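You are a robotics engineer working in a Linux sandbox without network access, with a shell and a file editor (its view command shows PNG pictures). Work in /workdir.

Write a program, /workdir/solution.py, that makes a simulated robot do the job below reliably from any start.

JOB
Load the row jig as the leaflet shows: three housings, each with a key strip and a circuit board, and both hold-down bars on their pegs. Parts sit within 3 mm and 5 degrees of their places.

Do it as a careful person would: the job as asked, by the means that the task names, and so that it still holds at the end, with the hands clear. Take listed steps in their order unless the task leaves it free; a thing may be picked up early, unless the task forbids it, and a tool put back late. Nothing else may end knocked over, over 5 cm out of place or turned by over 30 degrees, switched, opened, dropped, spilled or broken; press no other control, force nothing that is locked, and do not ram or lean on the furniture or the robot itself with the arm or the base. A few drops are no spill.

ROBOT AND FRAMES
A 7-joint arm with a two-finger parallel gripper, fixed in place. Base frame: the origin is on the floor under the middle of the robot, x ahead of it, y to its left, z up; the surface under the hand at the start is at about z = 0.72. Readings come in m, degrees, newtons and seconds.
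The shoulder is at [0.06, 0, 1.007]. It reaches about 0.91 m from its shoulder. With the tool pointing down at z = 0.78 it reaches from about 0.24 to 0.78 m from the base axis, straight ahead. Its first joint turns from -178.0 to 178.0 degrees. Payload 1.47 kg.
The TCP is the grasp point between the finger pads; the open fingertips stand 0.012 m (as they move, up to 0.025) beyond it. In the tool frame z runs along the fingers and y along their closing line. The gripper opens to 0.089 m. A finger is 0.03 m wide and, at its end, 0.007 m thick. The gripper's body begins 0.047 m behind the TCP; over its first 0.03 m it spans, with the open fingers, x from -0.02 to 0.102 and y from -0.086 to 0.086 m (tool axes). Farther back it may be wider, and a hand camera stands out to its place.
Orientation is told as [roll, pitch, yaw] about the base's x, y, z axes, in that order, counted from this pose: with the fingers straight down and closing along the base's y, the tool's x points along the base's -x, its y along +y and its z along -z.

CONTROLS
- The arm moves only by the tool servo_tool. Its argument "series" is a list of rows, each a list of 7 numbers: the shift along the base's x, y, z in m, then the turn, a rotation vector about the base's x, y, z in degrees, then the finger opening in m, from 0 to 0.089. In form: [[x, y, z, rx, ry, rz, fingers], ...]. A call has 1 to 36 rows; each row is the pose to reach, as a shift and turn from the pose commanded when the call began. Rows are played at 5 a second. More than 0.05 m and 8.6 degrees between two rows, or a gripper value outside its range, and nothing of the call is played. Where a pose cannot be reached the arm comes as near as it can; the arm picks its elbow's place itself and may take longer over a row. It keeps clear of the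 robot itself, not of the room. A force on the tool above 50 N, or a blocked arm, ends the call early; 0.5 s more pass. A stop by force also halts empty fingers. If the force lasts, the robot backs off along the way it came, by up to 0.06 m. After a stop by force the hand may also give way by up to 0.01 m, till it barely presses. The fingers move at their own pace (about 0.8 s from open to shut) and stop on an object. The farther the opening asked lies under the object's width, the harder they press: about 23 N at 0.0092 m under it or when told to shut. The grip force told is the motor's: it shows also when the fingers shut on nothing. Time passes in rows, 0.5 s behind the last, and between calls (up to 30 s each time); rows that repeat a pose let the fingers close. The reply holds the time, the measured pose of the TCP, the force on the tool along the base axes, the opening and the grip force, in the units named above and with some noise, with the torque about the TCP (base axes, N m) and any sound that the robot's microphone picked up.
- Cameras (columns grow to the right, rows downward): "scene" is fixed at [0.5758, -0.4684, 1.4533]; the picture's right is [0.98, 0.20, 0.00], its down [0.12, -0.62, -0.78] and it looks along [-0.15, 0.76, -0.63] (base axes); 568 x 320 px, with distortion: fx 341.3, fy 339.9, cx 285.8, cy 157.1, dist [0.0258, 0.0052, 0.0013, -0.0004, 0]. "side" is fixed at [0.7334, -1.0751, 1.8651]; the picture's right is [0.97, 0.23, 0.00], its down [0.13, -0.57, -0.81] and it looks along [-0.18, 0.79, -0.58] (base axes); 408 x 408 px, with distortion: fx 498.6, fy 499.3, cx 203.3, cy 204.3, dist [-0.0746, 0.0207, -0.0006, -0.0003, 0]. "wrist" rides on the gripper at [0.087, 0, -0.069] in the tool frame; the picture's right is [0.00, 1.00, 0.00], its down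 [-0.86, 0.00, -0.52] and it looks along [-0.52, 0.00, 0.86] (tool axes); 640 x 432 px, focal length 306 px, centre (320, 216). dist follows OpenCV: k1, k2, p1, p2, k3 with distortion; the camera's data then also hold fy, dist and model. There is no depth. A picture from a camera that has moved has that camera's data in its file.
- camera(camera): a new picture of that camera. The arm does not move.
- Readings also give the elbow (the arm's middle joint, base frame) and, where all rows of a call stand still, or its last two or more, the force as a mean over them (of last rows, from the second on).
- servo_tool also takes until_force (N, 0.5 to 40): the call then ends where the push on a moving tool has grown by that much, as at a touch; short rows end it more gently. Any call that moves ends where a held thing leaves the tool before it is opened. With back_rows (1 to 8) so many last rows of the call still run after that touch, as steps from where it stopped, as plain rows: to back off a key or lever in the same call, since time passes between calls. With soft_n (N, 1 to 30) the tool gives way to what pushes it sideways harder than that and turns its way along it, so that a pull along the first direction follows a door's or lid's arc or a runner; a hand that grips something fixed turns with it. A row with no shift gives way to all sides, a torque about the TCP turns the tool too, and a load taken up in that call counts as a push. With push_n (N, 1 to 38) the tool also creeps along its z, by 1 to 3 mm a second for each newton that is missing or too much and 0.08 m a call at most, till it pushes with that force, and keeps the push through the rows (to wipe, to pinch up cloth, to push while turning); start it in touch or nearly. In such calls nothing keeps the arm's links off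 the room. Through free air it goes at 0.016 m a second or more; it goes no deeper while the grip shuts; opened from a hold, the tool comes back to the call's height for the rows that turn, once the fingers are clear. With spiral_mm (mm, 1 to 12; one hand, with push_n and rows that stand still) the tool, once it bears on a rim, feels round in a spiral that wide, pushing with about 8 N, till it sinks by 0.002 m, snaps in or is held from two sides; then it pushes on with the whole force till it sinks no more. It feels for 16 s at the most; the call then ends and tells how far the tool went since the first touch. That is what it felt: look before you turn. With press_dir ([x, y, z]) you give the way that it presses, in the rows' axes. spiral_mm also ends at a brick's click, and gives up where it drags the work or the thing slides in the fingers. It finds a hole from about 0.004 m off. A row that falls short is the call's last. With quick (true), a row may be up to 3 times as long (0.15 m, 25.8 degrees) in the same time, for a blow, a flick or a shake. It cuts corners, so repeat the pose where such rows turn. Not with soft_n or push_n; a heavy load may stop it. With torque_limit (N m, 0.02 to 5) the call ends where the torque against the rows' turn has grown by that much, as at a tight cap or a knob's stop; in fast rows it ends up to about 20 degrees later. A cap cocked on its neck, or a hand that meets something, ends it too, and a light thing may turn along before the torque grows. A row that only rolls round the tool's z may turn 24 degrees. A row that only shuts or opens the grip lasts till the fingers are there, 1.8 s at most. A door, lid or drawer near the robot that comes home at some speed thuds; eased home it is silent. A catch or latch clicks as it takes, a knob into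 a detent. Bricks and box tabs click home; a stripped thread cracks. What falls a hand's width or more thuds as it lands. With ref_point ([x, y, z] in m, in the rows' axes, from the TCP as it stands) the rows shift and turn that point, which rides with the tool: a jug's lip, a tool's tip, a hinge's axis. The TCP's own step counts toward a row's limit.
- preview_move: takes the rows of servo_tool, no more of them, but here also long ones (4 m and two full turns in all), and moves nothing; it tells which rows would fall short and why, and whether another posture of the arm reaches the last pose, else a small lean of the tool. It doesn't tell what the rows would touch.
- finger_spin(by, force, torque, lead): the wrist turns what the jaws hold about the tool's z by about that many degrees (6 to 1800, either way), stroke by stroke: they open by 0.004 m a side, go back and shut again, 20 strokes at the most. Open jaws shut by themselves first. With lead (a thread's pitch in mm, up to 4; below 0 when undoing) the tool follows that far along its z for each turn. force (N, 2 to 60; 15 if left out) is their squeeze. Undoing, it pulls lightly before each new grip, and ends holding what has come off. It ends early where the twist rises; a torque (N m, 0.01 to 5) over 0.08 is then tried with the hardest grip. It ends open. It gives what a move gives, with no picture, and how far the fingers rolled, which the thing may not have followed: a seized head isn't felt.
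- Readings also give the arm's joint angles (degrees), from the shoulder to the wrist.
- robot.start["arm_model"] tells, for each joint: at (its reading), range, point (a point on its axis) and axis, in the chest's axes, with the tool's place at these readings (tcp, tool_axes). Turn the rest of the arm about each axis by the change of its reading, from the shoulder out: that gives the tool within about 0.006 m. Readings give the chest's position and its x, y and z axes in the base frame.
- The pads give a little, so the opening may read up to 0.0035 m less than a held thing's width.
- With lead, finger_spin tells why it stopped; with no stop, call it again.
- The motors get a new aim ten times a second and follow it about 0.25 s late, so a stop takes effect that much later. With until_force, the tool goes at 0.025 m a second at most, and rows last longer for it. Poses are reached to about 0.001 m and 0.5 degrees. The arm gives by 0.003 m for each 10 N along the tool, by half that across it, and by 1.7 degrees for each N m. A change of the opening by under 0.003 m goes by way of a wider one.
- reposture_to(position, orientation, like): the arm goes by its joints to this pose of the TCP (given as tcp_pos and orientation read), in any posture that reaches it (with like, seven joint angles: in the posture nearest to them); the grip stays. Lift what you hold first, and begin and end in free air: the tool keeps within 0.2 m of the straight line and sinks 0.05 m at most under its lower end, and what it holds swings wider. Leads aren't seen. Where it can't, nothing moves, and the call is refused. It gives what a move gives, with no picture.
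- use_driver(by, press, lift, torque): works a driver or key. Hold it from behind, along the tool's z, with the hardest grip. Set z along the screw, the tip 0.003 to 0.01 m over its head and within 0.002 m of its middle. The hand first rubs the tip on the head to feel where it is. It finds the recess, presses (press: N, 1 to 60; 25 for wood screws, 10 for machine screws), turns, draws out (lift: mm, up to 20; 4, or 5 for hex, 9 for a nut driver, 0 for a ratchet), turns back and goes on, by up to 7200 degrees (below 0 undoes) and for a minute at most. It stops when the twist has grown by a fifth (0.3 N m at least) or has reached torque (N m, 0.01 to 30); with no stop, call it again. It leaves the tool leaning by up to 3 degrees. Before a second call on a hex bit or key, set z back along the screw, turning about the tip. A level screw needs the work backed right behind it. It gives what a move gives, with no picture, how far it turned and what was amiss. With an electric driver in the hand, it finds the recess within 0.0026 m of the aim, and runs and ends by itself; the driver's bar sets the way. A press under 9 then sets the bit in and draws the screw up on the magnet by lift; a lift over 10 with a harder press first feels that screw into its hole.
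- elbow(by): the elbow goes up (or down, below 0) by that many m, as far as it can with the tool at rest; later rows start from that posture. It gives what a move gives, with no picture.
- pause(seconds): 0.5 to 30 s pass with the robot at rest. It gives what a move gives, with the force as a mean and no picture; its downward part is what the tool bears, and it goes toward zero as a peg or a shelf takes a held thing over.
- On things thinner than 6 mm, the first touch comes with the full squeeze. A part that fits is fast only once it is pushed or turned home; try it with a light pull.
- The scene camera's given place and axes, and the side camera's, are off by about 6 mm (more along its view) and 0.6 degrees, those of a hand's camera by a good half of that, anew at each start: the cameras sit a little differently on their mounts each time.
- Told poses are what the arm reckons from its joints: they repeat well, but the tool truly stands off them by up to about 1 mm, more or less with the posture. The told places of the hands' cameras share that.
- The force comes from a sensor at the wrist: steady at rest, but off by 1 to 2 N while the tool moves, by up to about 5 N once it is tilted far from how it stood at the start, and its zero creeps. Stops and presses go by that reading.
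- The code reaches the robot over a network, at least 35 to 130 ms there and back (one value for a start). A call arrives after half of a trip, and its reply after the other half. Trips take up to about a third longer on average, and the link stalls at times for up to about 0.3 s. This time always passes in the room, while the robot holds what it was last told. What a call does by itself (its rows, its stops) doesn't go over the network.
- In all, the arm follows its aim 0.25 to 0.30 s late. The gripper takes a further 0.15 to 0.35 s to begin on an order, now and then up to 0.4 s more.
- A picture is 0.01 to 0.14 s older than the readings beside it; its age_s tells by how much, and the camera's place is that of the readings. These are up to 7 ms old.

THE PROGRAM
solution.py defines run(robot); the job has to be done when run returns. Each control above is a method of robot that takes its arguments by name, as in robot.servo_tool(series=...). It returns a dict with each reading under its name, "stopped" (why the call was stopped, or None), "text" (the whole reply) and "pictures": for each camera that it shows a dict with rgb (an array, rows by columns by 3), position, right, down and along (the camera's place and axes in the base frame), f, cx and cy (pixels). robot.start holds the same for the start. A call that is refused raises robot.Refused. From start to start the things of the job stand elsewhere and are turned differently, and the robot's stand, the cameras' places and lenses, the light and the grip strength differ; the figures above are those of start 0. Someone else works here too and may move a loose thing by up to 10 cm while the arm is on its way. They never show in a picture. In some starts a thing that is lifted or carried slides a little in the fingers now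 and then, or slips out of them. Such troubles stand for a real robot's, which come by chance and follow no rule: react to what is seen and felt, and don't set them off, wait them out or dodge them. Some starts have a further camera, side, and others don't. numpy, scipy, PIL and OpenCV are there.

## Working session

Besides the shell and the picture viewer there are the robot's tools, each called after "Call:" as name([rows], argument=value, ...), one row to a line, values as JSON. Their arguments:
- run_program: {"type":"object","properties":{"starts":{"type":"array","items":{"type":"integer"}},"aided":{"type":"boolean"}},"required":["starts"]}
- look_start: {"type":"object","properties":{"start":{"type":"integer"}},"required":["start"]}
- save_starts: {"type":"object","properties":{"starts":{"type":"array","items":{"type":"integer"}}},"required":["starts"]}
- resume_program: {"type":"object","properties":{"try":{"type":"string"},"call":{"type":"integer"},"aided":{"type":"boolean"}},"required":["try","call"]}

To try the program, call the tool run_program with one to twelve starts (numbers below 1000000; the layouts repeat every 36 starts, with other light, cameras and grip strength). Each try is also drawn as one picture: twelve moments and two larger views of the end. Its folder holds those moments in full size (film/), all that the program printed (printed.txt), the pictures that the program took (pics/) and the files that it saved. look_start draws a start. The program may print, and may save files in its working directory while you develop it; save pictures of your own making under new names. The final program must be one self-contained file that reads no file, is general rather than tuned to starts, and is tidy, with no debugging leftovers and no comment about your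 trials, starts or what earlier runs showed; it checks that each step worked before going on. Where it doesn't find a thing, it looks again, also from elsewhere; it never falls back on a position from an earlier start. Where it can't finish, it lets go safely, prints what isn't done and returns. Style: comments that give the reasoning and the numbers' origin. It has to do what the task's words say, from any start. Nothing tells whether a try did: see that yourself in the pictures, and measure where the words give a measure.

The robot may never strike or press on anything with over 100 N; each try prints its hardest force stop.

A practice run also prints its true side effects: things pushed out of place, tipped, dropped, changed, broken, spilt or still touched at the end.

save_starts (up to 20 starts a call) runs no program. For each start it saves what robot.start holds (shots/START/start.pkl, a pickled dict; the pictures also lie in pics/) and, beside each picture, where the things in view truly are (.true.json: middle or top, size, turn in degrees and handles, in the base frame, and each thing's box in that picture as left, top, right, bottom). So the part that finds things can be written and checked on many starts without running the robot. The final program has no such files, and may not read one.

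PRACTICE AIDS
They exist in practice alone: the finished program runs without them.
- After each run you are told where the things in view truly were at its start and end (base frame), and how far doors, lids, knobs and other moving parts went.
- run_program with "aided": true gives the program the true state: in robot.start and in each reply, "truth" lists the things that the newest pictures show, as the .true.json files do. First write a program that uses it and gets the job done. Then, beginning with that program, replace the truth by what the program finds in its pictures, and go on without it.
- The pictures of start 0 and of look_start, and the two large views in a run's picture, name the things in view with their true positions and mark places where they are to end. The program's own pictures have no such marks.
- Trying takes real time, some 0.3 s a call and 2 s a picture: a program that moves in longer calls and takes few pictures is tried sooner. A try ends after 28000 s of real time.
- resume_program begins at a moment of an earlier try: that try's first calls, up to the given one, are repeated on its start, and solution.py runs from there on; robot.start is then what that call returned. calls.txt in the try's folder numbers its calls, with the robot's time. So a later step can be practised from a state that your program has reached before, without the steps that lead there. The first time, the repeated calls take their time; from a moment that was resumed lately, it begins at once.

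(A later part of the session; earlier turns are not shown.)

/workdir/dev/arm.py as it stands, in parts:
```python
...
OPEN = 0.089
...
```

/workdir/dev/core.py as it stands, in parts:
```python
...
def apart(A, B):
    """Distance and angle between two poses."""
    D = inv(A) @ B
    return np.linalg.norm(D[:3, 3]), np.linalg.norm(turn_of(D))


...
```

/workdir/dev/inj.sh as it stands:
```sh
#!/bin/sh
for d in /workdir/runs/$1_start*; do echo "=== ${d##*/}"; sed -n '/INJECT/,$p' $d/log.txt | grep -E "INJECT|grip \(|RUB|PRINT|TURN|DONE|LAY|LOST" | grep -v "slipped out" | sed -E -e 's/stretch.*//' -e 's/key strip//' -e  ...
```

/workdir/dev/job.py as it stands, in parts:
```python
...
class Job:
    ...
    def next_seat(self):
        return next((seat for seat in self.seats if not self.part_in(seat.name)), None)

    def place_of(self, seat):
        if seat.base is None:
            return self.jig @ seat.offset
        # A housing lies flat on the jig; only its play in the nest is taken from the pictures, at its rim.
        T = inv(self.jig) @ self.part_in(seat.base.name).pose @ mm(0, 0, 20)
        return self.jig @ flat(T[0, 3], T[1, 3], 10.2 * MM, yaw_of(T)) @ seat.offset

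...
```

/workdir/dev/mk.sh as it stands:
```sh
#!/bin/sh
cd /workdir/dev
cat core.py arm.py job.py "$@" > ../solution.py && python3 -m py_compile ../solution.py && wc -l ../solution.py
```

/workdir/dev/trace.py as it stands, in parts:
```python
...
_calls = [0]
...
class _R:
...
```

Call:
run_program(starts=[16,2,30,9])

```text
start 16: the program ran to its end; ended at 1447 s after 744 calls; force stops 0; side effects: none; picture: runs/073_start16/film.png
truly, at the start (base frame, m): control panel housing middle [0.01, 0.509, 0.735], turned -35.0 degrees; rubber key strip middle [0.569, 0.244, 0.735], turned -44.0 degrees; display circuit board middle [0.42, 0.093, 0.738], turned -46.0 degrees; control panel housing middle [0.115, 0.585, 0.735], turned -46.0 degrees; rubber key strip middle [0.594, 0.266, 0.735], turned -46.0 degrees; display circuit board middle [0.475, 0.148, 0.738], turned -44.0 degrees; control panel housing middle [0.168, 0.682, 0.735], turned -42.0 degrees; rubber key strip middle [0.619, 0.288, 0.735], turned -45.0 degrees; display circuit board middle [0.53, 0.203, 0.738], turned -46.0 degrees; hold-down bar middle [0.58, 0.095, 0.735], turned -46.0 degrees; hold-down bar middle [0.648, -0.006, 0.735], turned 162.0 degrees; foam parts rest middle [0.511, 0.182, 0.727], turned -45.0 degrees
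truly, at the end (base frame, m): control panel housing middle [0.319, 0.362, 0.745], turned -45.0 degrees; rubber key strip middle [0.273, 0.314, 0.737], turned -45.0 degrees; display circuit board middle [0.257, 0.302, 0.747], turned -45.0 degrees; control panel housing middle [0.257, 0.299, 0.745], turned -45.0 degrees; rubber key strip middle [0.334, 0.377, 0.737], turned -45.0 degrees; display circuit board middle [0.384, 0.424, 0.747], turned -44.0 degrees; control panel housing middle [0.382, 0.423, 0.745], turned -45.0 degrees; rubber key strip middle [0.397, 0.438, 0.737], turned -45.0 degrees; display circuit board middle [0.321, 0.363, 0.747], turned -45.0 degrees; hold-down bar middle [0.252, 0.426, 0.765], turned -45.0 degrees; hold-down bar middle [0.384, 0.294, 0.765], turned -45.0 degrees; leaflet middle [0.501, 0.598, 0.853], turned -45.0 degrees; foam parts rest middle [0.511, 0.182, 0.727], turned -45.0 degrees
truly, parts that move: mailer left inner wall turns from 90 (shut) to 0 (open) degrees: 0 at the start, 0 to 0 on the way, 0 at the end; mailer left wall top turns from 90 (shut) to 0 (open) degrees: 0 at the start, 0 to 0 on the way, 0 at the end
['[744] PRINT The jig is loaded.\n']

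start 2: the program ran to its end; ended at 1565 s after 811 calls; force stops 0; side effects: none; picture: runs/073_start2/film.png
truly, at the start (base frame, m): control panel housing middle [0.124, 0.524, 0.735], turned -41.0 degrees; rubber key strip middle [0.66, 0.277, 0.735], turned -42.0 degrees; display circuit board middle [0.516, 0.121, 0.738], turned -44.0 degrees; control panel housing middle [0.191, 0.621, 0.735], turned -36.0 degrees; rubber key strip middle [0.685, 0.3, 0.735], turned -43.0 degrees; display circuit board middle [0.57, 0.178, 0.738], turned -42.0 degrees; control panel housing middle [0.287, 0.737, 0.735], turned -45.0 degrees; rubber key strip middle [0.709, 0.324, 0.735], turned -43.0 degrees; display circuit board middle [0.623, 0.235, 0.738], turned -44.0 degrees; hold-down bar middle [0.698, 0.138, 0.735], turned -44.0 degrees; hold-down bar middle [0.712, 0.069, 0.735], turned -51.0 degrees
truly, at the end (base frame, m): control panel housing middle [0.363, 0.333, 0.745], turned -45.0 degrees; rubber key strip middle [0.378, 0.348, 0.737], turned -44.0 degrees; display circuit board middle [0.489, 0.459, 0.747], turned -45.0 degrees; control panel housing middle [0.426, 0.397, 0.745], turned -45.0 degrees; rubber key strip middle [0.441, 0.412, 0.737], turned -45.0 degrees; display circuit board middle [0.365, 0.335, 0.747], turned -45.0 degrees; control panel housing middle [0.488, 0.458, 0.745], turned -45.0 degrees; rubber key strip middle [0.503, 0.473, 0.737], turned -45.0 degrees; display circuit board middle [0.428, 0.399, 0.747], turned -45.0 degrees; hold-down bar middle [0.359, 0.462, 0.765], turned -45.0 degrees; hold-down bar middle [0.491, 0.329, 0.765], turned 135.0 degrees; leaflet middle [0.636, 0.607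, 0.853], turned -45.0 degrees; foam parts rest middle [0.609, 0.209, 0.727], turned -43.0 degrees
truly, parts that move: mailer left inner wall turns from 90 (shut) to 0 (open) degrees: 0 at the start, 0 to 0 on the way, 0 at the end; mailer left wall top turns from 90 (shut) to 0 (open) degrees: 0 at the start, 0 to 0 on the way, 0 at the end
['[811] PRINT The jig is loaded.\n']

start 30: the program ran to its end; ended at 1082 s after 623 calls; force stops 0; side effects: none; picture: runs/073_start30/film.png
truly, at the start (base frame, m): control panel housing middle [0.155, 0.429, 0.735], turned -47.0 degrees; rubber key strip middle [0.707, 0.167, 0.735], turned -45.0 degrees; display circuit board middle [0.556, 0.018, 0.738], turned -47.0 degrees; control panel housing middle [0.234, 0.527, 0.735], turned -45.0 degrees; rubber key strip middle [0.733, 0.189, 0.735], turned -46.0 degrees; display circuit board middle [0.612, 0.072, 0.738], turned -45.0 degrees; control panel housing middle [0.331, 0.603, 0.735], turned -42.0 degrees; rubber key strip middle [0.758, 0.211, 0.735], turned -45.0 degrees; display circuit board middle [0.668, 0.127, 0.738], turned -46.0 degrees; hold-down bar middle [0.723, 0.027, 0.735], turned -45.0 degrees; hold-down bar middle [0.773, 0.007, 0.735], turned -50.0 degrees; leaflet middle [0.66, 0.502, 0.853], turned -46.0 degrees
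truly, at the end (base frame, m): control panel housing middle [0.398, 0.228, 0.745], turned -45.0 degrees; rubber key strip middle [0.413, 0.243, 0.737], turned -45.0 degrees; display circuit board middle [0.399, 0.229, 0.747], turned -44.0 degrees; control panel housing middle [0.46, 0.29, 0.745], turned -45.0 degrees; rubber key strip middle [0.476, 0.306, 0.737], turned -45.0 degrees; display circuit board middle [0.524, 0.356, 0.747], turned -45.0 degrees; control panel housing middle [0.523, 0.353, 0.745], turned -45.0 degrees; rubber key strip middle [0.538, 0.368, 0.737], turned -45.0 degrees; display circuit board middle [0.462, 0.292, 0.747], turned -44.0 degrees; hold-down bar middle [0.394, 0.356, 0.765], turned -45.0 degrees; hold-down bar middle [0.526, 0.223, 0.765], turned -45.0 degrees; leaflet middle [0.66, 0.502, 0.853], turned -46.0 degrees; foam parts rest middle [0.648, 0.106, 0.727], turned -46.0 degrees
truly, parts that move: mailer left inner wall turns from 90 (shut) to 0 (open) degrees: 0 at the start, 0 to 0 on the way, 0 at the end; mailer left lid wing turns from 90 (shut) to 0 (open) degrees: 0 at the start, 0 to 0 on the way, 0 at the end
['[623] PRINT The jig is loaded.\n']

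start 9: the program ran to its end; ended at 1488 s after 739 calls; force stops 0; side effects: none; picture: runs/073_start9/film.png
truly, at the start (base frame, m): control panel housing middle [0.142, 0.521, 0.735], turned -50.0 degrees; rubber key strip middle [0.663, 0.265, 0.735], turned -45.0 degrees; display circuit board middle [0.512, 0.116, 0.738], turned -47.0 degrees; control panel housing middle [0.201, 0.618, 0.735], turned -47.0 degrees; rubber key strip middle [0.688, 0.287, 0.735], turned -46.0 degrees; display circuit board middle [0.568, 0.17, 0.738], turned -44.0 degrees; control panel housing middle [0.335, 0.78, 0.735], turned 40.0 degrees; rubber key strip middle [0.713, 0.309, 0.735], turned -45.0 degrees; display circuit board middle [0.623, 0.225, 0.738], turned -46.0 degrees; hold-down bar middle [0.692, 0.142, 0.735], turned -45.0 degrees; hold-down bar middle [0.769, 0.051, 0.735], turned 108.0 degrees; foam parts rest middle [0.604, 0.204, 0.727], turned -45.0 degrees
truly, at the end (base frame, m): control panel housing middle [0.362, 0.334, 0.745], turned -45.0 degrees; rubber key strip middle [0.377, 0.349, 0.737], turned -45.0 degrees; display circuit board middle [0.488, 0.463, 0.747], turned -45.0 degrees; control panel housing middle [0.425, 0.397, 0.745], turned -45.0 degrees; rubber key strip middle [0.44, 0.412, 0.737], turned -45.0 degrees; display circuit board middle [0.363, 0.337, 0.747], turned -45.0 degrees; control panel housing middle [0.487, 0.459, 0.745], turned -45.0 degrees; rubber key strip middle [0.502, 0.474, 0.737], turned -45.0 degrees; display circuit board middle [0.427, 0.399, 0.747], turned -45.0 degrees; hold-down bar middle [0.49, 0.33, 0.765], turned 135.0 degrees; hold-down bar middle [0.357,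 0.462, 0.765], turned -45.0 degrees; leaflet middle [0.657, 0.578, 0.853], turned -43.0 degrees; foam parts rest middle [0.604, 0.204, 0.727], turned -45.0 degrees
truly, parts that move: mailer left inner wall turns from 90 (shut) to 0 (open) degrees: 0 at the start, 0 to 0 on the way, 0 at the end; mailer left wall top turns from 90 (shut) to 0 (open) degrees: 0 at the start, 0 to 0 on the way, 0 at the end
['[739] PRINT The jig is loaded.\n']
```

```bash
cd /workdir/dev; for f in core arm job; do cp $f.py ${f}_v13.py; done; for s in 16 2 30 9; do echo == $s; awk '/FILL left hold/{f=1} f' ../runs/073_start$s/log.txt | grep -E "INJ|grip|PRINT|TURN|LOST|put|LAY" | grep -v "slipped out" | sed 's/left hold-down bar: //; s/right hold-down bar: //; s/stretch.*//; s/   */ /g; s/) *[-0-9. ]*short/) short/' | cut -c1-100 | head -48; done
```

```text
== 16
[333] grip (372.7 -3.7 -0.2 0.3 -0.1 89.4) (0, 0, 11.5) short 0.0 
[335] PRINT it is not where it was
[350] grip (381.7 51.1 0.8 0.3 -0.1 89.6) (0, 0, 11.5) short 0.0 
[360] STOP INJECTED at 144
[373] grip (152.6 -4.2 18.9 112.1 0.1 89.5) (-140, 0, 5) (15, 180) short 0.0 
[379] TURN from 112 to 107 g 0.0099
[395] grip (-335.7 -17.7 8.0 87.2 0.1 134.4) (0, 0, 28) L (20, 110) short 0.0 
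[401] TURN from 87 to 38 g 0.0179
[416] grip (-300.6 10.8 -0.8 0.2 0.5 44.1) (0, 0, 11.5) short 0.0 
[426] STOP INJECTED at 137
[441] grip (152.3 9.1 18.7 113.0 0.2 89.2) (140, 0, 5) (15, 180) short 0.0 
[443] PRINT it is not where it was
[457] grip (153.3 9.9 18.3 104.6 0.6 89.2) (0, 0, 28) L (20, 110) short 0.0 
[461] PRINT the fingers meet something
[477] grip (153.3 9.8 17.9 104.8 0.5 89.2) (0, 0, 28) L (20, 110) short 0.0 
[483] TURN from 105 to 45 g 0.0179
[499] grip (-298.6 9.0 0.0 0.7 0.0 44.5) (0, 0, 11.5) short 0.0 
[509] STOP INJECTED at 180
[522] grip (178.1 1.2 3.1 -16.9 -0.1 90.0) (0, 0, 11.5) short 6.2 
[526] PRINT the fingers meet something
[539] grip (179.5 1.3 3.9 -25.3 0.0 90.0) (0, 0, 28) L (20, 110) short 0.0 
[545] TURN from -25 to 0 g 0.0177
[559] grip (-303.2 14.5 0.8 0.3 -0.0 44.3) (0, 0, 11.5) short 0.0 
[576] put True 0.5 0.2 8.4 0.2 -0.1 -0.1
[585] grip (491.9 -26.7 0.2 -0.3 -0.0 117.3) (0, 0, 11.5) short 0.0 
[595] STOP INJECTED at 157
[614] grip (162.0 3.3 0.4 0.5 0.0 90.4) (0, 0, 11.5) L 0.0 0.0 36.5 0.0 -0.0 -90.0 short 0.0 
[625] STOP INJECTED at 152
[638] grip (161.5 -4.5 8.2 71.5 0.0 87.6) (0, 0, 28) L (20, 110) short 0.0 
[644] TURN from 71 to 22 g 0.0179
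[662] grip (-301.1 11.9 1.0 0.3 -0.1 44.1) (0, 0, 11.5) short 0.0 
[672] STOP INJECTED at 154
[688] grip (157.4 4.1 6.1 41.8 0.0 90.0) (0, 0, 28) L (20, 110) short 0.0 
[694] TURN from 41 to 17 g 0.0177
[695] PRINT the way is blocked
[715] grip (-208.9 -0.9 0.4 0.3 -0.1 98.9) (0, 0, 11.5) short 0.0 
[728] put True -0.3 0.0 -0.4 0.1 -0.3 0.1
[744] PRINT The jig is loaded.
== 2
[409] grip (375.7 10.5 0.4 1.2 0.0 91.3) (0, 0, 11.5) short 0.0 
[419] STOP INJECTED at 164
[432] grip (163.2 -0.5 0.4 1.3 0.2 90.3) (0, 0, 11.5) L 0.0 0.0 36.5 0.0 -0.0 -90.0 short 0.0 
[442] STOP INJECTED at 143
[455] grip (149.8 -5.8 19.7 106.2 -0.3 90.1) (0, 0, 28) L (20, 110) short 0.0 
[461] TURN from 106 to 37 g 0.0172
[463] PRINT the way is blocked
[480] grip (-264.2 -13.8 13.2 -91.9 -1.7 39.2) (0, 0, 28) L (20, 110) short 0.0 
[486] TURN from -92 to -32 g 0.0179
[500] grip (-322.7 -9.2 0.0 0.3 -0.1 38.2) (0, 0, 11.5) short 0.0 
[511] STOP INJECTED at 141
[524] grip (153.5 9.2 8.4 75.6 -0.0 90.0) (0, 0, 28) L (20, 110) short 0.0 
[530] TURN from 76 to 26 g 0.0179
[545] grip (-322.5 -8.2 -0.7 0.5 0.2 38.3) (0, 0, 11.5) short 0.0 
[559] put True 0.4 -0.6 -0.6 0.1 -0.1 -0.0
[568] grip (434.4 -29.0 0.5 1.2 0.0 83.9) (0, 0, 11.5) short 0.0 
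[578] STOP INJECTED at 145
[592] grip (150.6 4.3 19.8 112.8 0.0 89.9) (-140, 0, 5) (15, 180) short 0.0 
[598] TURN from 113 to 107 g 0.0101
[615] grip (-364.6 -28.1 8.7 89.2 -0.2 116.0) (0, 0, 28) L (20, 110) short 0.0 
[621] TURN from 90 to 40 g 0.0179
[636] grip (-322.0 -9.8 0.1 0.2 -0.1 38.4) (0, 0, 11.5) short 0.0 
[646] STOP INJECTED at 140
[658] grip (151.4 3.5 19.5 114.7 0.5 88.7) (-140, 0, 5) (15, 180) short 0.1 
[664] TURN from 115 to 109 g 0.0101
[681] grip (-365.7 -24.0 8.5 88.1 -0.1 113.5) (0, 0, 28) L (20, 110) short 0.0 
[688] TURN from 88 to 39 g 0.0179
[702] grip (-321.3 -10.9 -0.6 0.4 0.0 38.5) (0, 0, 11.5) short 0.0 
[722] grip (-321.2 -10.5 -0.0 -0.2 0.0 38.4) (0, 0, 11.5) short 0.0 
[732] STOP INJECTED at 158
[745] grip (161.3 -9.6 8.0 71.4 0.0 92.1) (0, 0, 28) L (20, 110) short 0.0 
[751] TURN from 71 to 22 g 0.0175
[768] grip (98.0 -5.6 30.5 -0.2 0.0 36.6) (0, 0, 11.5) short 0.0 
[795] put True 0.1 -0.8 -0.9 -1.5 0.2 -0.0
[811] PRINT The jig is loaded.
== 30
[371] grip (372.0 -0.9 -0.4 0.9 0.0 90.0) (0, 0, 11.5) short 0.0 
[381] STOP INJECTED at 160
[395] grip (162.1 -4.3 0.4 0.4 -0.1 90.2) (0, 0, 11.5) L 0.0 0.0 36.5 0.0 -0.0 90.0 short 0.0 
[405] STOP INJECTED at 163
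[421] grip (163.2 -5.5 0.1 0.7 0.1 90.6) (0, 0, 11.5) L 0.0 0.0 36.5 0.0 -0.0 90.0 short 0.0 
[431] STOP INJECTED at 160
[445] grip (161.4 1.5 0.1 0.5 0.0 89.9) (0, 0, 11.5) L 0.0 0.0 36.5 0.0 -0.0 90.0 short 0.0 
[460] put True 0.0 -0.0 -0.2 0.1 -0.1 -0.1
[469] grip (421.4 20.4 -0.5 0.4 0.1 85.0) (0, 0, 11.5) short 0.0 
[490] grip (371.5 -5.6 0.2 -0.2 0.0 88.0) (0, 0, 11.5) short 0.0 
[500] STOP INJECTED at 155
[513] grip (157.8 2.9 8.0 75.3 -0.1 89.8) (0, 0, 28) L (20, 110) short 0.0 
[519] TURN from 75 to 26 g 0.018
[537] grip (-325.3 4.8 0.1 0.4 -0.0 29.5) (0, 0, 11.5) short 0.0 
[547] STOP INJECTED at 154
[563] grip (157.7 2.6 8.0 76.5 -0.0 88.4) (0, 0, 28) L (20, 110) short 0.0 
[569] TURN from 77 to 27 g 0.018
[586] grip (-325.5 5.9 -0.1 0.6 0.1 29.9) (0, 0, 11.5) short 0.0 
[606] put True -1.8 -0.2 -1.8 1.8 0.2 0.0
[623] PRINT The jig is loaded.
== 9
[394] grip (368.7 8.6 -0.4 1.7 -0.0 90.1) (0, 0, 11.5) short 0.0 
[404] STOP INJECTED at 152
[417] grip (487.1 -0.8 0.3 0.3 0.1 63.3) (0, 0, 11.5) short 0.0 
[427] STOP INJECTED at 137
[441] grip (147.2 -8.7 18.3 59.4 0.2 90.0) (0, 0, 28) L (20, 110) short 0.0 
[447] TURN from 59 to 35 g 0.0177
[460] grip (-318.7 -4.1 -0.1 0.3 0.1 117.9) (0, 0, 11.5) short 0.0 
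[462] PRINT it is not where it was
[475] grip (-409.0 0.9 -0.0 0.3 -0.0 105.0) (0, 0, 11.5) short 0.0 
[485] STOP INJECTED at 143
[499] grip (145.4 2.2 18.0 69.3 -0.2 90.0) (0, 0, 28) L (20, 110) short 0.0 
[505] TURN from 69 to 20 g 0.0177
[520] grip (-313.6 -2.7 -0.3 0.4 0.1 42.9) (0, 0, 11.5) short 0.0 
[544] put True -0.5 0.6 -0.9 -0.1 0.2 -0.0
[555] grip (165.3 8.0 7.9 68.7 -0.0 90.5) (0, 0, 28) L (20, 110) short 0.0 
[561] TURN from 69 to 19 g 0.0177
[576] grip (-314.0 -2.9 0.2 0.3 0.0 42.8) (0, 0, 11.5) short 0.0 
[586] STOP INJECTED at 180
[600] grip (180.0 -7.3 3.6 -26.7 -0.0 89.7) (0, 0, 28) L (20, 110) short 0.0 
[606] TURN from -27 to 0 g 0.0177
[619] grip (-315.1 -1.6 -0.1 0.1 0.1 43.2) (0, 0, 11.5) short 0.0 
[629] STOP INJECTED at 164
[641] grip (170.2 -2.7 0.2 -0.9 0.0 91.2) (0, 0, 11.5) L 0.0 0.0 36.5 0.0 -0.0 -90.0 short 0.0 
[651] STOP INJECTED at 186
[664] grip (179.4 -3.6 7.6 -68.2 0.0 89.7) (44, 0, 5) (15, 180) short 0.0 
[670] TURN from -68 to -63 g 0.0104
[686] grip (-270.8 -3.0 8.2 -87.1 -0.1 89.6) (0, 0, 28) L (20, 110) short 0.0 
[692] TURN from -87 to -38 g 0.0181
[707] grip (-313.0 -4.4 -0.3 0.2 0.2 42.5) (0, 0, 11.5) short 0.0 
[720] put True 0.3 0.5 -0.3 -0.1 0.0 0.0
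[739] PRINT The jig is loaded.
```

```bash
cd /workdir/dev; grep -B3 -A3 "way is blocked" ../runs/073_start{16,2}/log.txt | cut -d/ -f4- | cut -c1-230; sed -n '/^\[70[2-9]\]/,/^\[722\]/p' ../runs/073_start2/log.txt | grep -v "inspect\|elbow" | cut -c1-200 | head -12;  sed -n '/^\[751\]/,/^\[768\]/p' ../runs/073_start2/log.txt | grep -v "inspect\|elbow" | cut -c1-200 | head -5
cat > inject4.py <<'E'

# ======== dev fault injection: parts fall, slowly, anywhere on their way ========
_rng = np.random.default_rng()
_drop = [None]; _drops = {}
DROPS = {'housing': 1, 'key strip': 3, 'circuit board': 2, 'hold-down bar': 1}
_carry = Job.carry
def _carry2(self, part, goal):
    name = self.next_seat().name
    if _drops.get(name, 0) < DROPS[part.kind.name] and apart(part.pose, goal)[0] > 0.03 and apart(goal, self.place_of(self.next_seat()))[0] < 0.03:
        _drops[name] = _drops.get(name, 0) + 1; _drop[0] = self.width
    try: _carry(self, part, goal)
    finally: _drop[0] = None
Job.carry = _carry2
def _servo(self, **k):
    _calls[0] += 1
    if _drop[0] is None: return self._r.servo_tool(**k)
    w, _drop[0] = _drop[0], None
    rows = np.array([[0] * 6 + [k['series'][0][6]]] + k['series']); g = rows[0][6]
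    s = np.r_[0, np.cumsum(np.linalg.norm(np.diff(rows[:, :3], axis=0), axis=1) + 0.001 * np.linalg.norm(np.diff(rows[:, 3:6], axis=0), axis=1))]
    at = _rng.uniform(0, s[-1]); n = int((s < at).sum())
    last = rows[n - 1] + (rows[n] - rows[n - 1]) * (at - s[n - 1]) / (s[n] - s[n - 1])
    self._r.servo_tool(series=rows[1:n].tolist() + [last.tolist()])
    self._r.servo_tool(series=[[0] * 6 + [min(OPEN, w + 0.005)]])
    r = self._r.servo_tool(series=[[0] * 6 + [g]])
    r['stopped'] = f'INJECTED at {at / s[-1]:.2f}'
    return r
_R.servo_tool = _servo
E
./mk.sh trace.py inject4.py
```

```text
log.txt-[688]   grip (157.4 4.1 6.1 41.8 0.0 90.0) (0, 0, 28) L (20, 110) 0.0 13.3 42.9 0.0 -41.8 -90.0 short 0.0 stretch 0.583
log.txt-[690]       fit 0.77 seen 1.00 (155.4 3.8 7.6 41.8 0.2 89.9) d -0.3 2.5 -0.3 -0.0 0.1 -0.2
log.txt-[694]   TURN from 41 to 17 g 0.0177
log.txt:[695] PRINT right hold-down bar: the way is blocked
log.txt-[699] FILL right hold-down bar t 1373.1
log.txt-[699]   recheck hold-down bar (-123.4 13.4 72.0 42.0 0.1 104.2)
log.txt-[700]     elbow J3 -85.4 -> -97.5 None
--
log.txt-[457]       fit 1.00 seen 1.00 (150.4 -4.4 19.4 106.2 -0.0 90.1) d 1.4 -0.0 0.7 0.0 -0.1 -0.3
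log.txt-[459]     STOP stopped in row 5: the force on the tool changed by as much as was aske F [-0.6, -0.9, 1.5] g 0.0339 J [30.0, 40.2, -9.7, 96.8, 30.1, 56.0, 47.3]
log.txt-[461]   TURN from 106 to 37 g 0.0172
log.txt:[463] PRINT left hold-down bar: the way is blocked
log.txt-[464]     STOP stopped in row 16: the force on the tool changed by as much as was ask F [0.3, -1.2, 0.8] g 0.0172 J [73.5, 74.7, 6.2, 31.9, -8.2, 93.5, -6.6]
log.txt-[467] FILL left hold-down bar t 817.4
log.txt-[467]   recheck hold-down bar (-267.1 -11.2 73.1 106.1 -0.3 -141.3)
[702]       fit 0.95 seen 2.40 (-321.3 -10.9 -0.6 -0.4 -0.0 -141.5) d -0.2 4.7 -0.5 -0.3 0.1 -0.1
[702]   grip (-321.3 -10.9 -0.6 0.4 0.0 38.5) (0, 0, 11.5)   0.0 0.0 36.5 0.0 -0.0 180.0 short 0.0 stretch 0.849
[705]       fit 0.92 seen 0.76 (-321.3 -11.2 -0.5 0.4 0.1 38.5) d -0.2 -0.3 0.0 -0.0 0.0 0.0
[709]     STOP stopped in row 5: the held thing left the tool; the commanded pose is  F [0.8, -0.5, 0.4] g 0.0055 J [96.4, 46.2, -24.1, 86.2, 22.3, 51.9, 71.7]
[709] PRINT right hold-down bar: it slipped out of the fingers
[709] FILL right hold-down bar t 1378.1
[709]   recheck hold-down bar (-320.9 -11.0 19.0 0.5 0.1 38.5)
[716]       fit 0.95 seen 2.41 (-321.2 -10.5 0.1 -0.2 -0.0 38.4) d 0.1 0.4 -18.9 -0.7 -0.1 -0.1
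[716]   scan hold-down bar cpu 4.1 ['(-321.2 -10.5 -0.0 -0.2 0.0 38.4)']
[751]   TURN from 71 to 22 g 0.0175
[752]     STOP stopped in row 23: the held thing left the tool; the commanded pose is F [0.9, -0.4, 0.5] g 0.0062 J [25.2, 26.3, 17.0, 108.1, -9.9, 47.1, -36.0]
[752] PRINT right hold-down bar: it slipped out of the fingers
[752] FILL right hold-down bar t 1484.6
[752]   recheck hold-down bar (80.1 -10.8 74.4 71.2 -0.1 -141.8)
1574 ../solution.py
```

Call:
run_program(starts=[4,22,11])

```text
start 4: the program ran to its end; ended at 280 s after 171 calls; force stops 0; side effects: none; picture: runs/074_start4/film.png
truly, at the start (base frame, m): control panel housing middle [0.305, 0.25, 0.735], turned -95.0 degrees; rubber key strip middle [0.518, -0.317, 0.735], turned -89.0 degrees; display circuit board middle [0.305, -0.321, 0.738], turned -90.0 degrees; control panel housing middle [0.417, 0.24, 0.735], turned -91.0 degrees; rubber key strip middle [0.551, -0.319, 0.735], turned -90.0 degrees; display circuit board middle [0.383, -0.32, 0.738], turned -88.0 degrees; control panel housing middle [0.55, 0.259, 0.735], turned 108.0 degrees; rubber key strip middle [0.585, -0.321, 0.735], turned -89.0 degrees; display circuit board middle [0.461, -0.319, 0.738], turned -90.0 degrees; hold-down bar middle [0.442, -0.434, 0.735], turned -90.0 degrees; hold-down bar middle [0.468, -0.498, 0.735], turned 87.0 degrees; leaflet middle [0.721, -0.132, 0.853], turned -90.0 degrees
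truly, at the end (base frame, m): control panel housing middle [0.431, -0.07, 0.745], turned -90.0 degrees; rubber key strip middle [0.518, -0.317, 0.735], turned -89.0 degrees; display circuit board middle [0.305, -0.321, 0.738], turned -90.0 degrees; control panel housing middle [0.344, -0.071, 0.745], turned -90.0 degrees; rubber key strip middle [0.551, -0.319, 0.735], turned -90.0 degrees; display circuit board middle [0.383, -0.32, 0.738], turned -88.0 degrees; control panel housing middle [0.551, 0.259, 0.735], turned 108.0 degrees; rubber key strip middle [0.585, -0.321, 0.735], turned -89.0 degrees; display circuit board middle [0.461, -0.319, 0.738], turned -90.0 degrees; hold-down bar middle [0.442, -0.434, 0.735], turned -90.0 degrees; hold-down bar middle [0.468, -0.498, 0.735], turned 87.0 degrees; leaflet middle [0.721, -0.132, 0.853], turned -90.0 degrees
truly, parts that move: mailer left inner wall turns from 90 (shut) to 0 (open) degrees: 0 at the start, 0 to 0 on the way, 0 at the end
['[167] PRINT Not in place: back housing, front key strip, middle key strip, back key strip, front circuit board, middle circuit board, back circuit board, left hold-down bar, right hold-down bar.\n']

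start 22: the program ran to its end; ended at 1739 s after 1058 calls; force stops 0; side effects: none; picture: runs/074_start22/film.png
truly, at the start (base frame, m): control panel housing middle [0.316, 0.298, 0.735], turned 86.0 degrees; rubber key strip middle [0.529, -0.278, 0.735], turned -92.0 degrees; display circuit board middle [0.317, -0.27, 0.738], turned -93.0 degrees; control panel housing middle [0.44, 0.297, 0.735], turned -91.0 degrees; rubber key strip middle [0.562, -0.281, 0.735], turned -93.0 degrees; display circuit board middle [0.395, -0.273, 0.738], turned -91.0 degrees; control panel housing middle [0.554, 0.295, 0.735], turned 98.0 degrees; rubber key strip middle [0.596, -0.284, 0.735], turned -92.0 degrees; display circuit board middle [0.473, -0.276, 0.738], turned -93.0 degrees; hold-down bar middle [0.413, -0.399, 0.735], turned -91.0 degrees; hold-down bar middle [0.415, -0.528, 0.735], turned -79.0 degrees; leaflet middle [0.731, -0.012, 0.853], turned -90.0 degrees; foam parts rest middle [0.444, -0.276, 0.727], turned -92.0 degrees
truly, at the end (base frame, m): control panel housing middle [0.342, -0.021, 0.745], turned -90.0 degrees; rubber key strip middle [0.364, -0.02, 0.737], turned -90.0 degrees; display circuit board middle [0.344, -0.02, 0.747], turned -90.0 degrees; control panel housing middle [0.431, -0.02, 0.745], turned -90.0 degrees; rubber key strip middle [0.453, -0.02, 0.737], turned -90.0 degrees; display circuit board middle [0.433, -0.02, 0.747], turned -90.0 degrees; control panel housing middle [0.519, -0.021, 0.745], turned -90.0 degrees; rubber key strip middle [0.54, -0.021, 0.737], turned -90.0 degrees; display circuit board middle [0.522, -0.021, 0.747], turned -90.0 degrees; hold-down bar middle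 [0.43, 0.073, 0.765], turned 90.0 degrees; hold-down bar middle [0.429, -0.114, 0.765], turned -90.0 degrees; leaflet middle [0.731, -0.012, 0.853], turned -90.0 degrees; foam parts rest middle [0.442, -0.276, 0.727], turned -92.0 degrees
truly, parts that move: mailer left inner wall turns from 90 (shut) to 0 (open) degrees: 0 at the start, 0 to 0 on the way, 0 at the end; mailer left wall top turns from 90 (shut) to 0 (open) degrees: 0 at the start, 0 to 0 on the way, 0 at the end
['[1022] PRINT The jig is loaded.\n']

start 11: the program ran to its end; ended at 1304 s after 896 calls; force stops 0; side effects: none; picture: runs/074_start11/film.png
truly, at the start (base frame, m): control panel housing middle [0.316, 0.264, 0.735], turned -97.0 degrees; rubber key strip middle [0.505, -0.331, 0.735], turned -89.0 degrees; display circuit board middle [0.292, -0.332, 0.738], turned -91.0 degrees; control panel housing middle [0.434, 0.239, 0.735], turned -92.0 degrees; rubber key strip middle [0.538, -0.333, 0.735], turned -90.0 degrees; display circuit board middle [0.37, -0.332, 0.738], turned -89.0 degrees; control panel housing middle [0.535, 0.263, 0.735], turned 93.0 degrees; rubber key strip middle [0.572, -0.335, 0.735], turned -90.0 degrees; display circuit board middle [0.448, -0.332, 0.738], turned -91.0 degrees; hold-down bar middle [0.415, -0.479, 0.735], turned -80.0 degrees; hold-down bar middle [0.413, -0.562, 0.735], turned 92.0 degrees; foam parts rest middle [0.42, -0.333, 0.727], turned -90.0 degrees
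truly, at the end (base frame, m): control panel housing middle [0.518, -0.07, 0.745], turned -90.0 degrees; rubber key strip middle [0.365, -0.07, 0.737], turned -90.0 degrees; display circuit board middle [0.521, -0.069, 0.747], turned -90.0 degrees; control panel housing middle [0.343, -0.07, 0.745], turned -90.0 degrees; rubber key strip middle [0.452, -0.07, 0.737], turned -90.0 degrees; display circuit board middle [0.345, -0.069, 0.747], turned -89.0 degrees; control panel housing middle [0.431, -0.07, 0.745], turned -90.0 degrees; rubber key strip middle [0.539, -0.07, 0.737], turned -90.0 degrees; display circuit board middle [0.434, -0.07, 0.747], turned -90.0 degrees; hold-down bar middle [0.431, 0.023, 0.765], turned -90.0 degrees; hold-down bar middle [0.431, -0.163, 0.765], turned 90.0 degrees; leaflet middle [0.729, -0.07, 0.853], turned -90.0 degrees; foam parts rest middle [0.42, -0.333, 0.727], turned -90.0 degrees
truly, parts that move: mailer left inner wall turns from 90 (shut) to 0 (open) degrees: 0 at the start, 0 to 0 on the way, 0 at the end; mailer left wall top turns from 90 (shut) to 0 (open) degrees: 0 at the start, 0 to 0 on the way, 0 at the end; mailer left outer wall turns from 90 (shut) to 0 (open) degrees: 0 at the start, 0 to 0 on the way, 0 at the end
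['[860] PRINT The jig is loaded.\n']
```

```bash
cd /workdir/dev; grep -v "inspect\|elbow\|watch" ../runs/074_start4/log.txt | cut -c1-200 | head -60; for s in 22 11; do echo == $s; grep -E "PRINT|LOST|LAY|sweep T|DRAW" ../runs/074_start$s/log.txt | grep -v "slipped out" | cut -c1-100; done
```

```text
[11] jig True 431.3 -69.5 720.5 0.0 0.0 -90.0 fix 0.5 -4.3 -3.2 0.2 -0.2 0.3 [1.15 1.06 1.12] cpu 0.6
[11] sweep False
[24]   scan housing cpu 6.7 ['(-320.2 -126.0 -0.3 0.2 0.0 -4.4)', '(-328.3 119.5 -0.2 0.1 0.1 -161.8)', '(-309.7 -13.5 0.2 0.0 0.1 -1.2)']
[24]   scan key strip cpu 3.8 ['(246.4 88.5 11.2 11.2 0.0 1.4)', '(248.1 120.9 11.2 2.1 0.1 0.3)', '(249.5 154.4 11.4 1.1 0.4 1.3)', '(-394.1 120.3 2.9 -61.6 0.5 18.1)']
[24]   scan circuit board cpu 3.9 ['(248.4 30.8 16.9 1.4 0.0 0.0)', '(249.2 -47.2 16.8 -0.4 0.4 1.7)', '(250.6 -124.5 17.3 -0.2 -0.9 -0.0)']
[24]   scan hold-down bar cpu 0.8 ['(427.1 37.2 -1.0 0.6 -0.0 87.1)', '(364.0 11.1 -0.4 0.3 0.1 89.9)']
[24] FILL front housing t 43.0
[24]   grip (-309.7 -13.5 0.2 0.0 0.1 -1.2) (0, 0, 3)   0.0 0.0 21.6 0.0 -0.0 -0.0 short 0.0 stretch 0.547
[26]       fit 0.81 seen 0.89 (-310.4 -13.8 -0.1 0.1 0.0 -1.2) d -0.7 -0.3 -0.3 0.0 -0.0 0.0
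[32]     STOP INJECTED at 0.11 F [0.5, 0.0, -0.3] g 0.0578 J [19.8, 9.6, 15.7, 141.5, -5.4, 29.2, -49.4]
[32] PRINT front housing: it slipped out of the fingers
[32] FILL front housing t 76.0
[32]   recheck housing (-310.5 -39.6 37.0 0.2 -0.1 -0.7)
[39]       fit 0.21 seen 2.60 (-305.8 -38.8 31.8 -9.7 -1.3 -0.5) d 4.7 0.8 -5.2 -10.0 -1.2 0.2
[39]   scan housing cpu 6.4 ['(-328.3 119.5 -0.2 0.1 0.1 -161.8)', '(-320.2 -126.1 -0.5 0.5 -0.2 -4.5)', '(-310.2 -37.5 -0.3 0.8 -0.3 -0.6)']
[46]   grip (-310.2 -37.5 -0.3 0.8 -0.3 -0.6) (0, 0, 3)   0.0 0.0 21.6 0.0 -0.0 -0.0 short 0.0 stretch 0.514
[48]       fit 0.82 seen 0.90 (-310.6 -37.6 -0.7 0.8 -0.2 -0.6) d -0.4 -0.1 -0.4 -0.0 0.1 -0.0
[81]   put True 0.2 0.5 -0.2 0.1 -0.3 0.0
[84] FILL front housing t 159.1
[84]   recheck housing (-0.0 -88.0 10.2 0.0 0.0 -0.0)
[93]       fit 0.78 seen 2.69 (0.3 -87.0 10.1 0.3 -0.1 -0.0) d 0.3 1.0 -0.1 0.3 -0.1 -0.0
[93] DONE front housing 0.3 1.0 -0.1 0.3 -0.1 -0.0
[93] FILL middle housing t 168.4
[93]   grip (-320.2 -126.1 -0.5 0.5 -0.2 -4.5) (0, 0, 3)   0.0 0.0 21.6 0.0 -0.0 -0.0 short 0.0 stretch 0.422
[96]       fit 0.81 seen 0.90 (-320.5 -126.9 -0.5 0.5 -0.2 -4.4) d -0.3 -0.8 0.1 0.0 -0.0 0.1
[102]     STOP INJECTED at 0.36 F [0.0, 0.1, -0.6] g 0.0578 J [-7.8, 16.6, 38.0, 135.6, -19.3, 32.7, -44.6]
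[102] PRINT middle housing: it slipped out of the fingers
[102] FILL middle housing t 184.6
[102]   recheck housing (-294.0 0.3 37.1 -0.3 -0.2 0.1)
[111]       fit 0.21 seen 2.59 (-289.1 -1.4 32.6 -9.3 -1.6 -1.6) d 4.9 -1.7 -4.5 -9.0 -1.5 -1.7
[111]   scan housing cpu 4.2 ['(-328.2 119.0 -0.9 1.5 0.5 -161.9)', '(-293.6 0.7 -0.3 0.7 -0.2 -0.9)']
[118]   grip (-293.6 0.7 -0.3 0.7 -0.2 -0.9) (0, 0, 3)   0.0 0.0 21.6 0.0 -0.0 -0.0 short 0.0 stretch 0.549
[120]       fit 0.83 seen 0.90 (-293.7 0.5 -0.4 0.7 -0.2 -0.9) d -0.2 -0.2 -0.1 0.0 0.0 -0.0
[143]     STOP stopped in row 7: the force on the tool changed by as much as was aske F [-0.5, 0.3, -0.8] g 0.0693 J [-35.1, 8.5, 23.2, 148.7, -9.6, 23.0, -93.7]
[144]   put True 0.0 0.2 7.7 0.4 -0.5 0.3
[147] FILL middle housing t 253.2
[147]   recheck housing (-0.0 -0.0 10.2 0.0 0.0 -0.0)
[154]       fit 0.82 seen 2.72 (-0.0 0.7 9.7 0.5 -0.1 0.0) d -0.0 0.7 -0.5 0.5 -0.1 0.0
[154] DONE middle housing -0.0 0.7 -0.5 0.5 -0.1 0.0
[154] FILL back housing t 260.5
[154]   grip (-328.2 119.0 -0.9 1.5 0.5 -161.9) (0, 0, 3)   0.0 0.0 21.6 0.0 -0.0 180.0 short 0.0 stretch 0.748
[156]       fit 0.72 seen 0.89 (-328.8 118.9 -1.0 1.5 0.4 -161.8) d 0.7 -0.1 -0.1 -0.0 -0.0 0.1
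[162] PRINT The robot refused a move: row 29 steps farther than a row can; nothing moved
[167] PRINT Not in place: back housing, front key strip, middle key strip, back key strip, front circuit board, middle circuit board, back circuit board, left hold-down bar, right hold-down bar.
[167] end t 279.6 cpu 30
== 22
[29] PRINT front housing: it is not where it was
[106] PRINT middle housing: the way is blocked
[599] PRINT front circuit board: the fingers did not close on it
[607]   inspect ho-88.1:0.55/1.7 LOST
[613]   inspect ho1.0:0.78/2.9 ho88.9:0.82/2.4 st22.4:0.94/3.0 st111.3:0.93/2.6 LOST
[758] PRINT back circuit board: the fingers did not close on it
[776] PRINT back circuit board: the fingers meet something
[1022] PRINT The jig is loaded.
== 11
[129] PRINT back housing: it is not where it was
[785] PRINT right hold-down bar: it is not where it was
[860] PRINT The jig is loaded.
```

```bash
cd /workdir/dev; ls; cat mk.sh; grep -l "refused" ../runs/*/printed.txt ../runs/*/log.txt 2>/dev/null; wc -l core.py arm.py job.py; cat inject4.py
```

```text
a412.py
a412b.py
a528.py
a528b.py
a67.py
a67b.py
a67c.py
a67d.py
a67e.py
a67f.py
a67g.py
a67h.py
a67i.py
arm.py
arm_v10.py
arm_v11.py
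arm_v12.py
arm_v13.py
arm_v2.py
arm_v3.py
arm_v7.py
arm_v9.py
b2.py
b3.py
b4.py
b5.py
b5x.py
b6.py
b7.py
b8.py
b9.py
ba.py
base.py
boards.pkl
brief.py
cfg.py
cfg2.py
cfg3.py
cfg4.py
core.py
core_meas.py
core_v1.py
core_v10.py
core_v11.py
core_v12.py
core_v13.py
core_v2.py
core_v3.py
core_v4.py
core_v5.py
core_v7.py
core_v9.py
data.pkl
dbg.py
drops.py
e.py
e1.py
e10.py
e11.py
e12.py
e13.py
e14.py
e15.py
e16.py
e2.py
e3.py
e4.py
e5.py
e6.py
e7.py
e8.py
e9.py
ed.py
final_v10.py
fk.py
g1.py
g2.py
g3.py
gain317.py
geo.py
hous.pkl
inj.sh
inject.py
inject2.py
inject3.py
inject4.py
job.py
job_v1.py
job_v10.py
job_v11.py
job_v12.py
job_v13.py
job_v2.py
job_v3.py
job_v4.py
job_v5.py
job_v6.py
job_v7.py
job_v8.py
job_v9.py
lg.sh
lib.py
log.txt
m1.py
m2.py
meanboard.npy
meas.py
mk.sh
mkboards.py
mkdata.py
mkres.py
mont.py
p1.py
p2.py
p3.py
p4.py
pics.py
prof.py
quiet.py
res.py
res400.py
rescan.py
sheet.py
st.py
state.py
summ.sh
t1.py
t10.py
t11.py
t12.py
t13.py
t2.py
t20.py
t21.py
t22.py
t23.py
t3.py
t30.py
t31.py
t32.py
t4.py
t5.py
t6.py
t7.py
t8.py
t9.py
trace.py
un.py
v1.py
vw.py
x1.py
x1run.py
x2.py
x4.py
x528.py
#!/bin/sh
cd /workdir/dev
cat core.py arm.py job.py "$@" > ../solution.py && python3 -m py_compile ../solution.py && wc -l ../solution.py
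../runs/074_start4/log.txt
  556 core.py
  125 arm.py
  770 job.py
 1451 total

# ======== dev fault injection: parts fall, slowly, anywhere on their way ========
_rng = np.random.default_rng()
_drop = [None]; _drops = {}
DROPS = {'housing': 1, 'key strip': 3, 'circuit board': 2, 'hold-down bar': 1}
_carry = Job.carry
def _carry2(self, part, goal):
    name = self.next_seat().name
    if _drops.get(name, 0) < DROPS[part.kind.name] and apart(part.pose, goal)[0] > 0.03 and apart(goal, self.place_of(self.next_seat()))[0] < 0.03:
        _drops[name] = _drops.get(name, 0) + 1; _drop[0] = self.width
    try: _carry(self, part, goal)
    finally: _drop[0] = None
Job.carry = _carry2
def _servo(self, **k):
    _calls[0] += 1
    if _drop[0] is None: return self._r.servo_tool(**k)
    w, _drop[0] = _drop[0], None
    rows = np.array([[0] * 6 + [k['series'][0][6]]] + k['series']); g = rows[0][6]
    s = np.r_[0, np.cumsum(np.linalg.norm(np.diff(rows[:, :3], axis=0), axis=1) + 0.001 * np.linalg.norm(np.diff(rows[:, 3:6], axis=0), axis=1))]
    at = _rng.uniform(0, s[-1]); n = int((s < at).sum())
    last = rows[n - 1] + (rows[n] - rows[n - 1]) * (at - s[n - 1]) / (s[n] - s[n - 1])
    self._r.servo_tool(series=rows[1:n].tolist() + [last.tolist()])
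    self._r.servo_tool(series=[[0] * 6 + [min(OPEN, w + 0.005)]])
    r = self._r.servo_tool(series=[[0] * 6 + [g]])
    r['stopped'] = f'INJECTED at {at / s[-1]:.2f}'
    return r
_R.servo_tool = _servo
```

```bash
cd /workdir/dev; cat arm.py
```

```text
# ---------------------------------------------------------------- the arm

OPEN = 0.089
SHOULDER = np.array([0.06, 0, 1.007])       # both from the robot's data
REACH = 0.992                   # the greatest stretch at which the arm is still trusted to get there
ABOVE_ALL = BENCH + 0.12        # the TCP's height at which the fingers pass over a bar on top of the pegs


def azimuth(T):
    return np.arctan2(T[1, 3] - SHOULDER[1], T[0, 3] - SHOULDER[0])


def stretch(T):
    """How far the wrist is from the shoulder, as a share of the straight arm's 0.649 m.
    By the arm's model the wrist lies 0.247 m behind the TCP and 0.076 m beside the tool's axis."""
    flange = T[:3, 3] - 0.247 * T[:3, 2] - SHOULDER
    along = flange @ T[:3, 2]
    return np.hypot(along, np.linalg.norm(flange - along * T[:3, 2]) - 0.076) / 0.649


def roll_joint(T):
    """The last joint's angle for a tool that points down, with the elbow upright."""
    return wrap(azimuth(T) - yaw_of(T))


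def raised(T, by):
    return flat(0, 0, by) @ T


def leg(A, B, step):
    """Poses along the straight way from A to B, at most `step` and 8 degrees apart (a row may turn by 8.6)."""
    shift, turn = B[:3, 3] - A[:3, 3], turn_of(B @ inv(A))
    count = int(max(np.linalg.norm(shift) / step, np.linalg.norm(turn) / (8 * DEG))) + 1
    return [pose(A[:3, 3] + share * shift, share * turn) @ pose(turn=turn_of(A))
            for share in np.arange(1, count + 1) / count]


def halfway(A, B):
    """The middle between two tool poses, turning the way on which the last joint stays in its range."""
    turn = wrap(azimuth(B) - azimuth(A)) - (roll_joint(B) - roll_joint(A))
    return pose((A[:3, 3] + B[:3, 3]) / 2, (0, 0, turn / 2)) @ pose(turn=turn_of(A))


def eye_pose(point, heading, height, slant):
    """The tool pose at which the camera sees the point from `height` away, leaning by `slant`
    toward `heading`. The tool's x points that way too; at a slant of 31 degrees the tool is upright."""
    camera = (flat(*point, heading) @ pose(turn=(0, slant, 0)) @ flat(0, 0, height, -np.pi / 2)
              @ pose(turn=(np.pi, 0, 0)))
    return camera @ inv(MOUNT)


class Arm:
    """Moves the tool to poses in the base frame, and keeps the newest readings."""

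    def __init__(self, robot):
        self.robot = robot
        self.grip = OPEN
        self.fix, self.gain = np.eye(4), np.ones(3)
        self.note(robot.start)

    def note(self, reply):
        self.tool = pose(reply['tcp_pos'], Rotation.from_euler('xyz', reply['orientation'], True).as_rotvec()) @ DOWN
        self.opening = reply['opening']
        self.joints = np.array(reply['joint angles'])
        self.stopped = reply['stopped']

    def move(self, *targets, grip=None, step=0.04, hold=2, **options):
        """Goes along straight legs, `step` a row, and tells whether it got there.
        Rows count from the measured pose, so a lag of the joints behind their aim cancels."""
        self.grip = self.grip if grip is None else float(np.clip(grip, 0, OPEN))
        path = [self.tool]
        for target in targets:
            path += leg(path[-1], target, step)
        while len(path) > 1:
            start, part, path = path[0], path[1:34], path[33:]      # a call takes 36 rows, with those that hold
            part += [part[-1]] * (hold if len(path) < 2 else 0)
            rows = [[*(T[:3, 3] - start[:3, 3]), *(turn_of(T @ inv(start)) / DEG), self.grip] for T in part]
            self.note(self.robot.servo_tool(series=np.array(rows).tolist(), **options))
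            if self.stopped:
                return False
        return apart(self.tool, targets[-1])[0] < 5 * MM

    def settle(self, T, points, within):
        """Nudges the tool until these points of it are within so much, sideways, of where T has them.
        Each move misses by a few tenths of a millimetre of its own, so only a share of the miss is made up."""
        for _ in range(10):
            if np.linalg.norm((apply(self.tool, points) - apply(T, points))[:, :2], axis=1).max() < within:
                break
            miss = inv(self.tool) @ T
            self.move(self.tool @ pose(0.7 * miss[:3, 3], 0.7 * turn_of(miss)))

    def fingers(self, opening):
        self.move(self.tool, grip=opening, hold=0)

    def swing(self, T):
        """Goes through free air by the joints, into the posture with the elbow upright."""
        like = [azimuth(T) / DEG, 0, 0, 110, 0, 70, roll_joint(T) / DEG]
        orientation = Rotation.from_matrix((T @ inv(DOWN))[:3, :3]).as_euler('xyz', True)
        self.note(self.robot.reposture_to(position=T[:3, 3].tolist(), orientation=orientation.tolist(),
                                          like=np.array(like).tolist()))
        self.note(self.robot.pause(seconds=0.5))

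    def travel(self, T, grip=OPEN):
        """Takes the empty hand up, across above everything on the bench, and down to T."""
        start, end = (raised(P, max(0, ABOVE_ALL - P[2, 3])) for P in (self.tool, T))
        if start[2, 3] > self.tool[2, 3] + 0.02:
            self.move(start, hold=0)
        if abs(self.joints[2]) > 30:        # the elbow has wandered off to one side
            self.note(self.robot.elbow(by=0.2))
        upright = abs(self.joints[2]) < 55 and abs(self.joints[6] * DEG - roll_joint(self.tool)) < 90 * DEG
        if upright and self.move(halfway(start, end), end, T, grip=grip):
            return True
        # The arm has wound itself up. A swing may stray and sink, so it is made above the leaflet's stand.
        start, end = (raised(P, max(0, BENCH + 0.33 - P[2, 3])) for P in (self.tool, end))
        self.move(start, grip=grip, hold=0)
        try:
            self.swing(end)
        except self.robot.Refused:
            return self.move(halfway(start, end), end, T)
        return self.move(T)

    def look(self):
        return View(self.robot.camera(camera='wrist')['pictures']['wrist'], self.opening, self.fix, self.gain)
```

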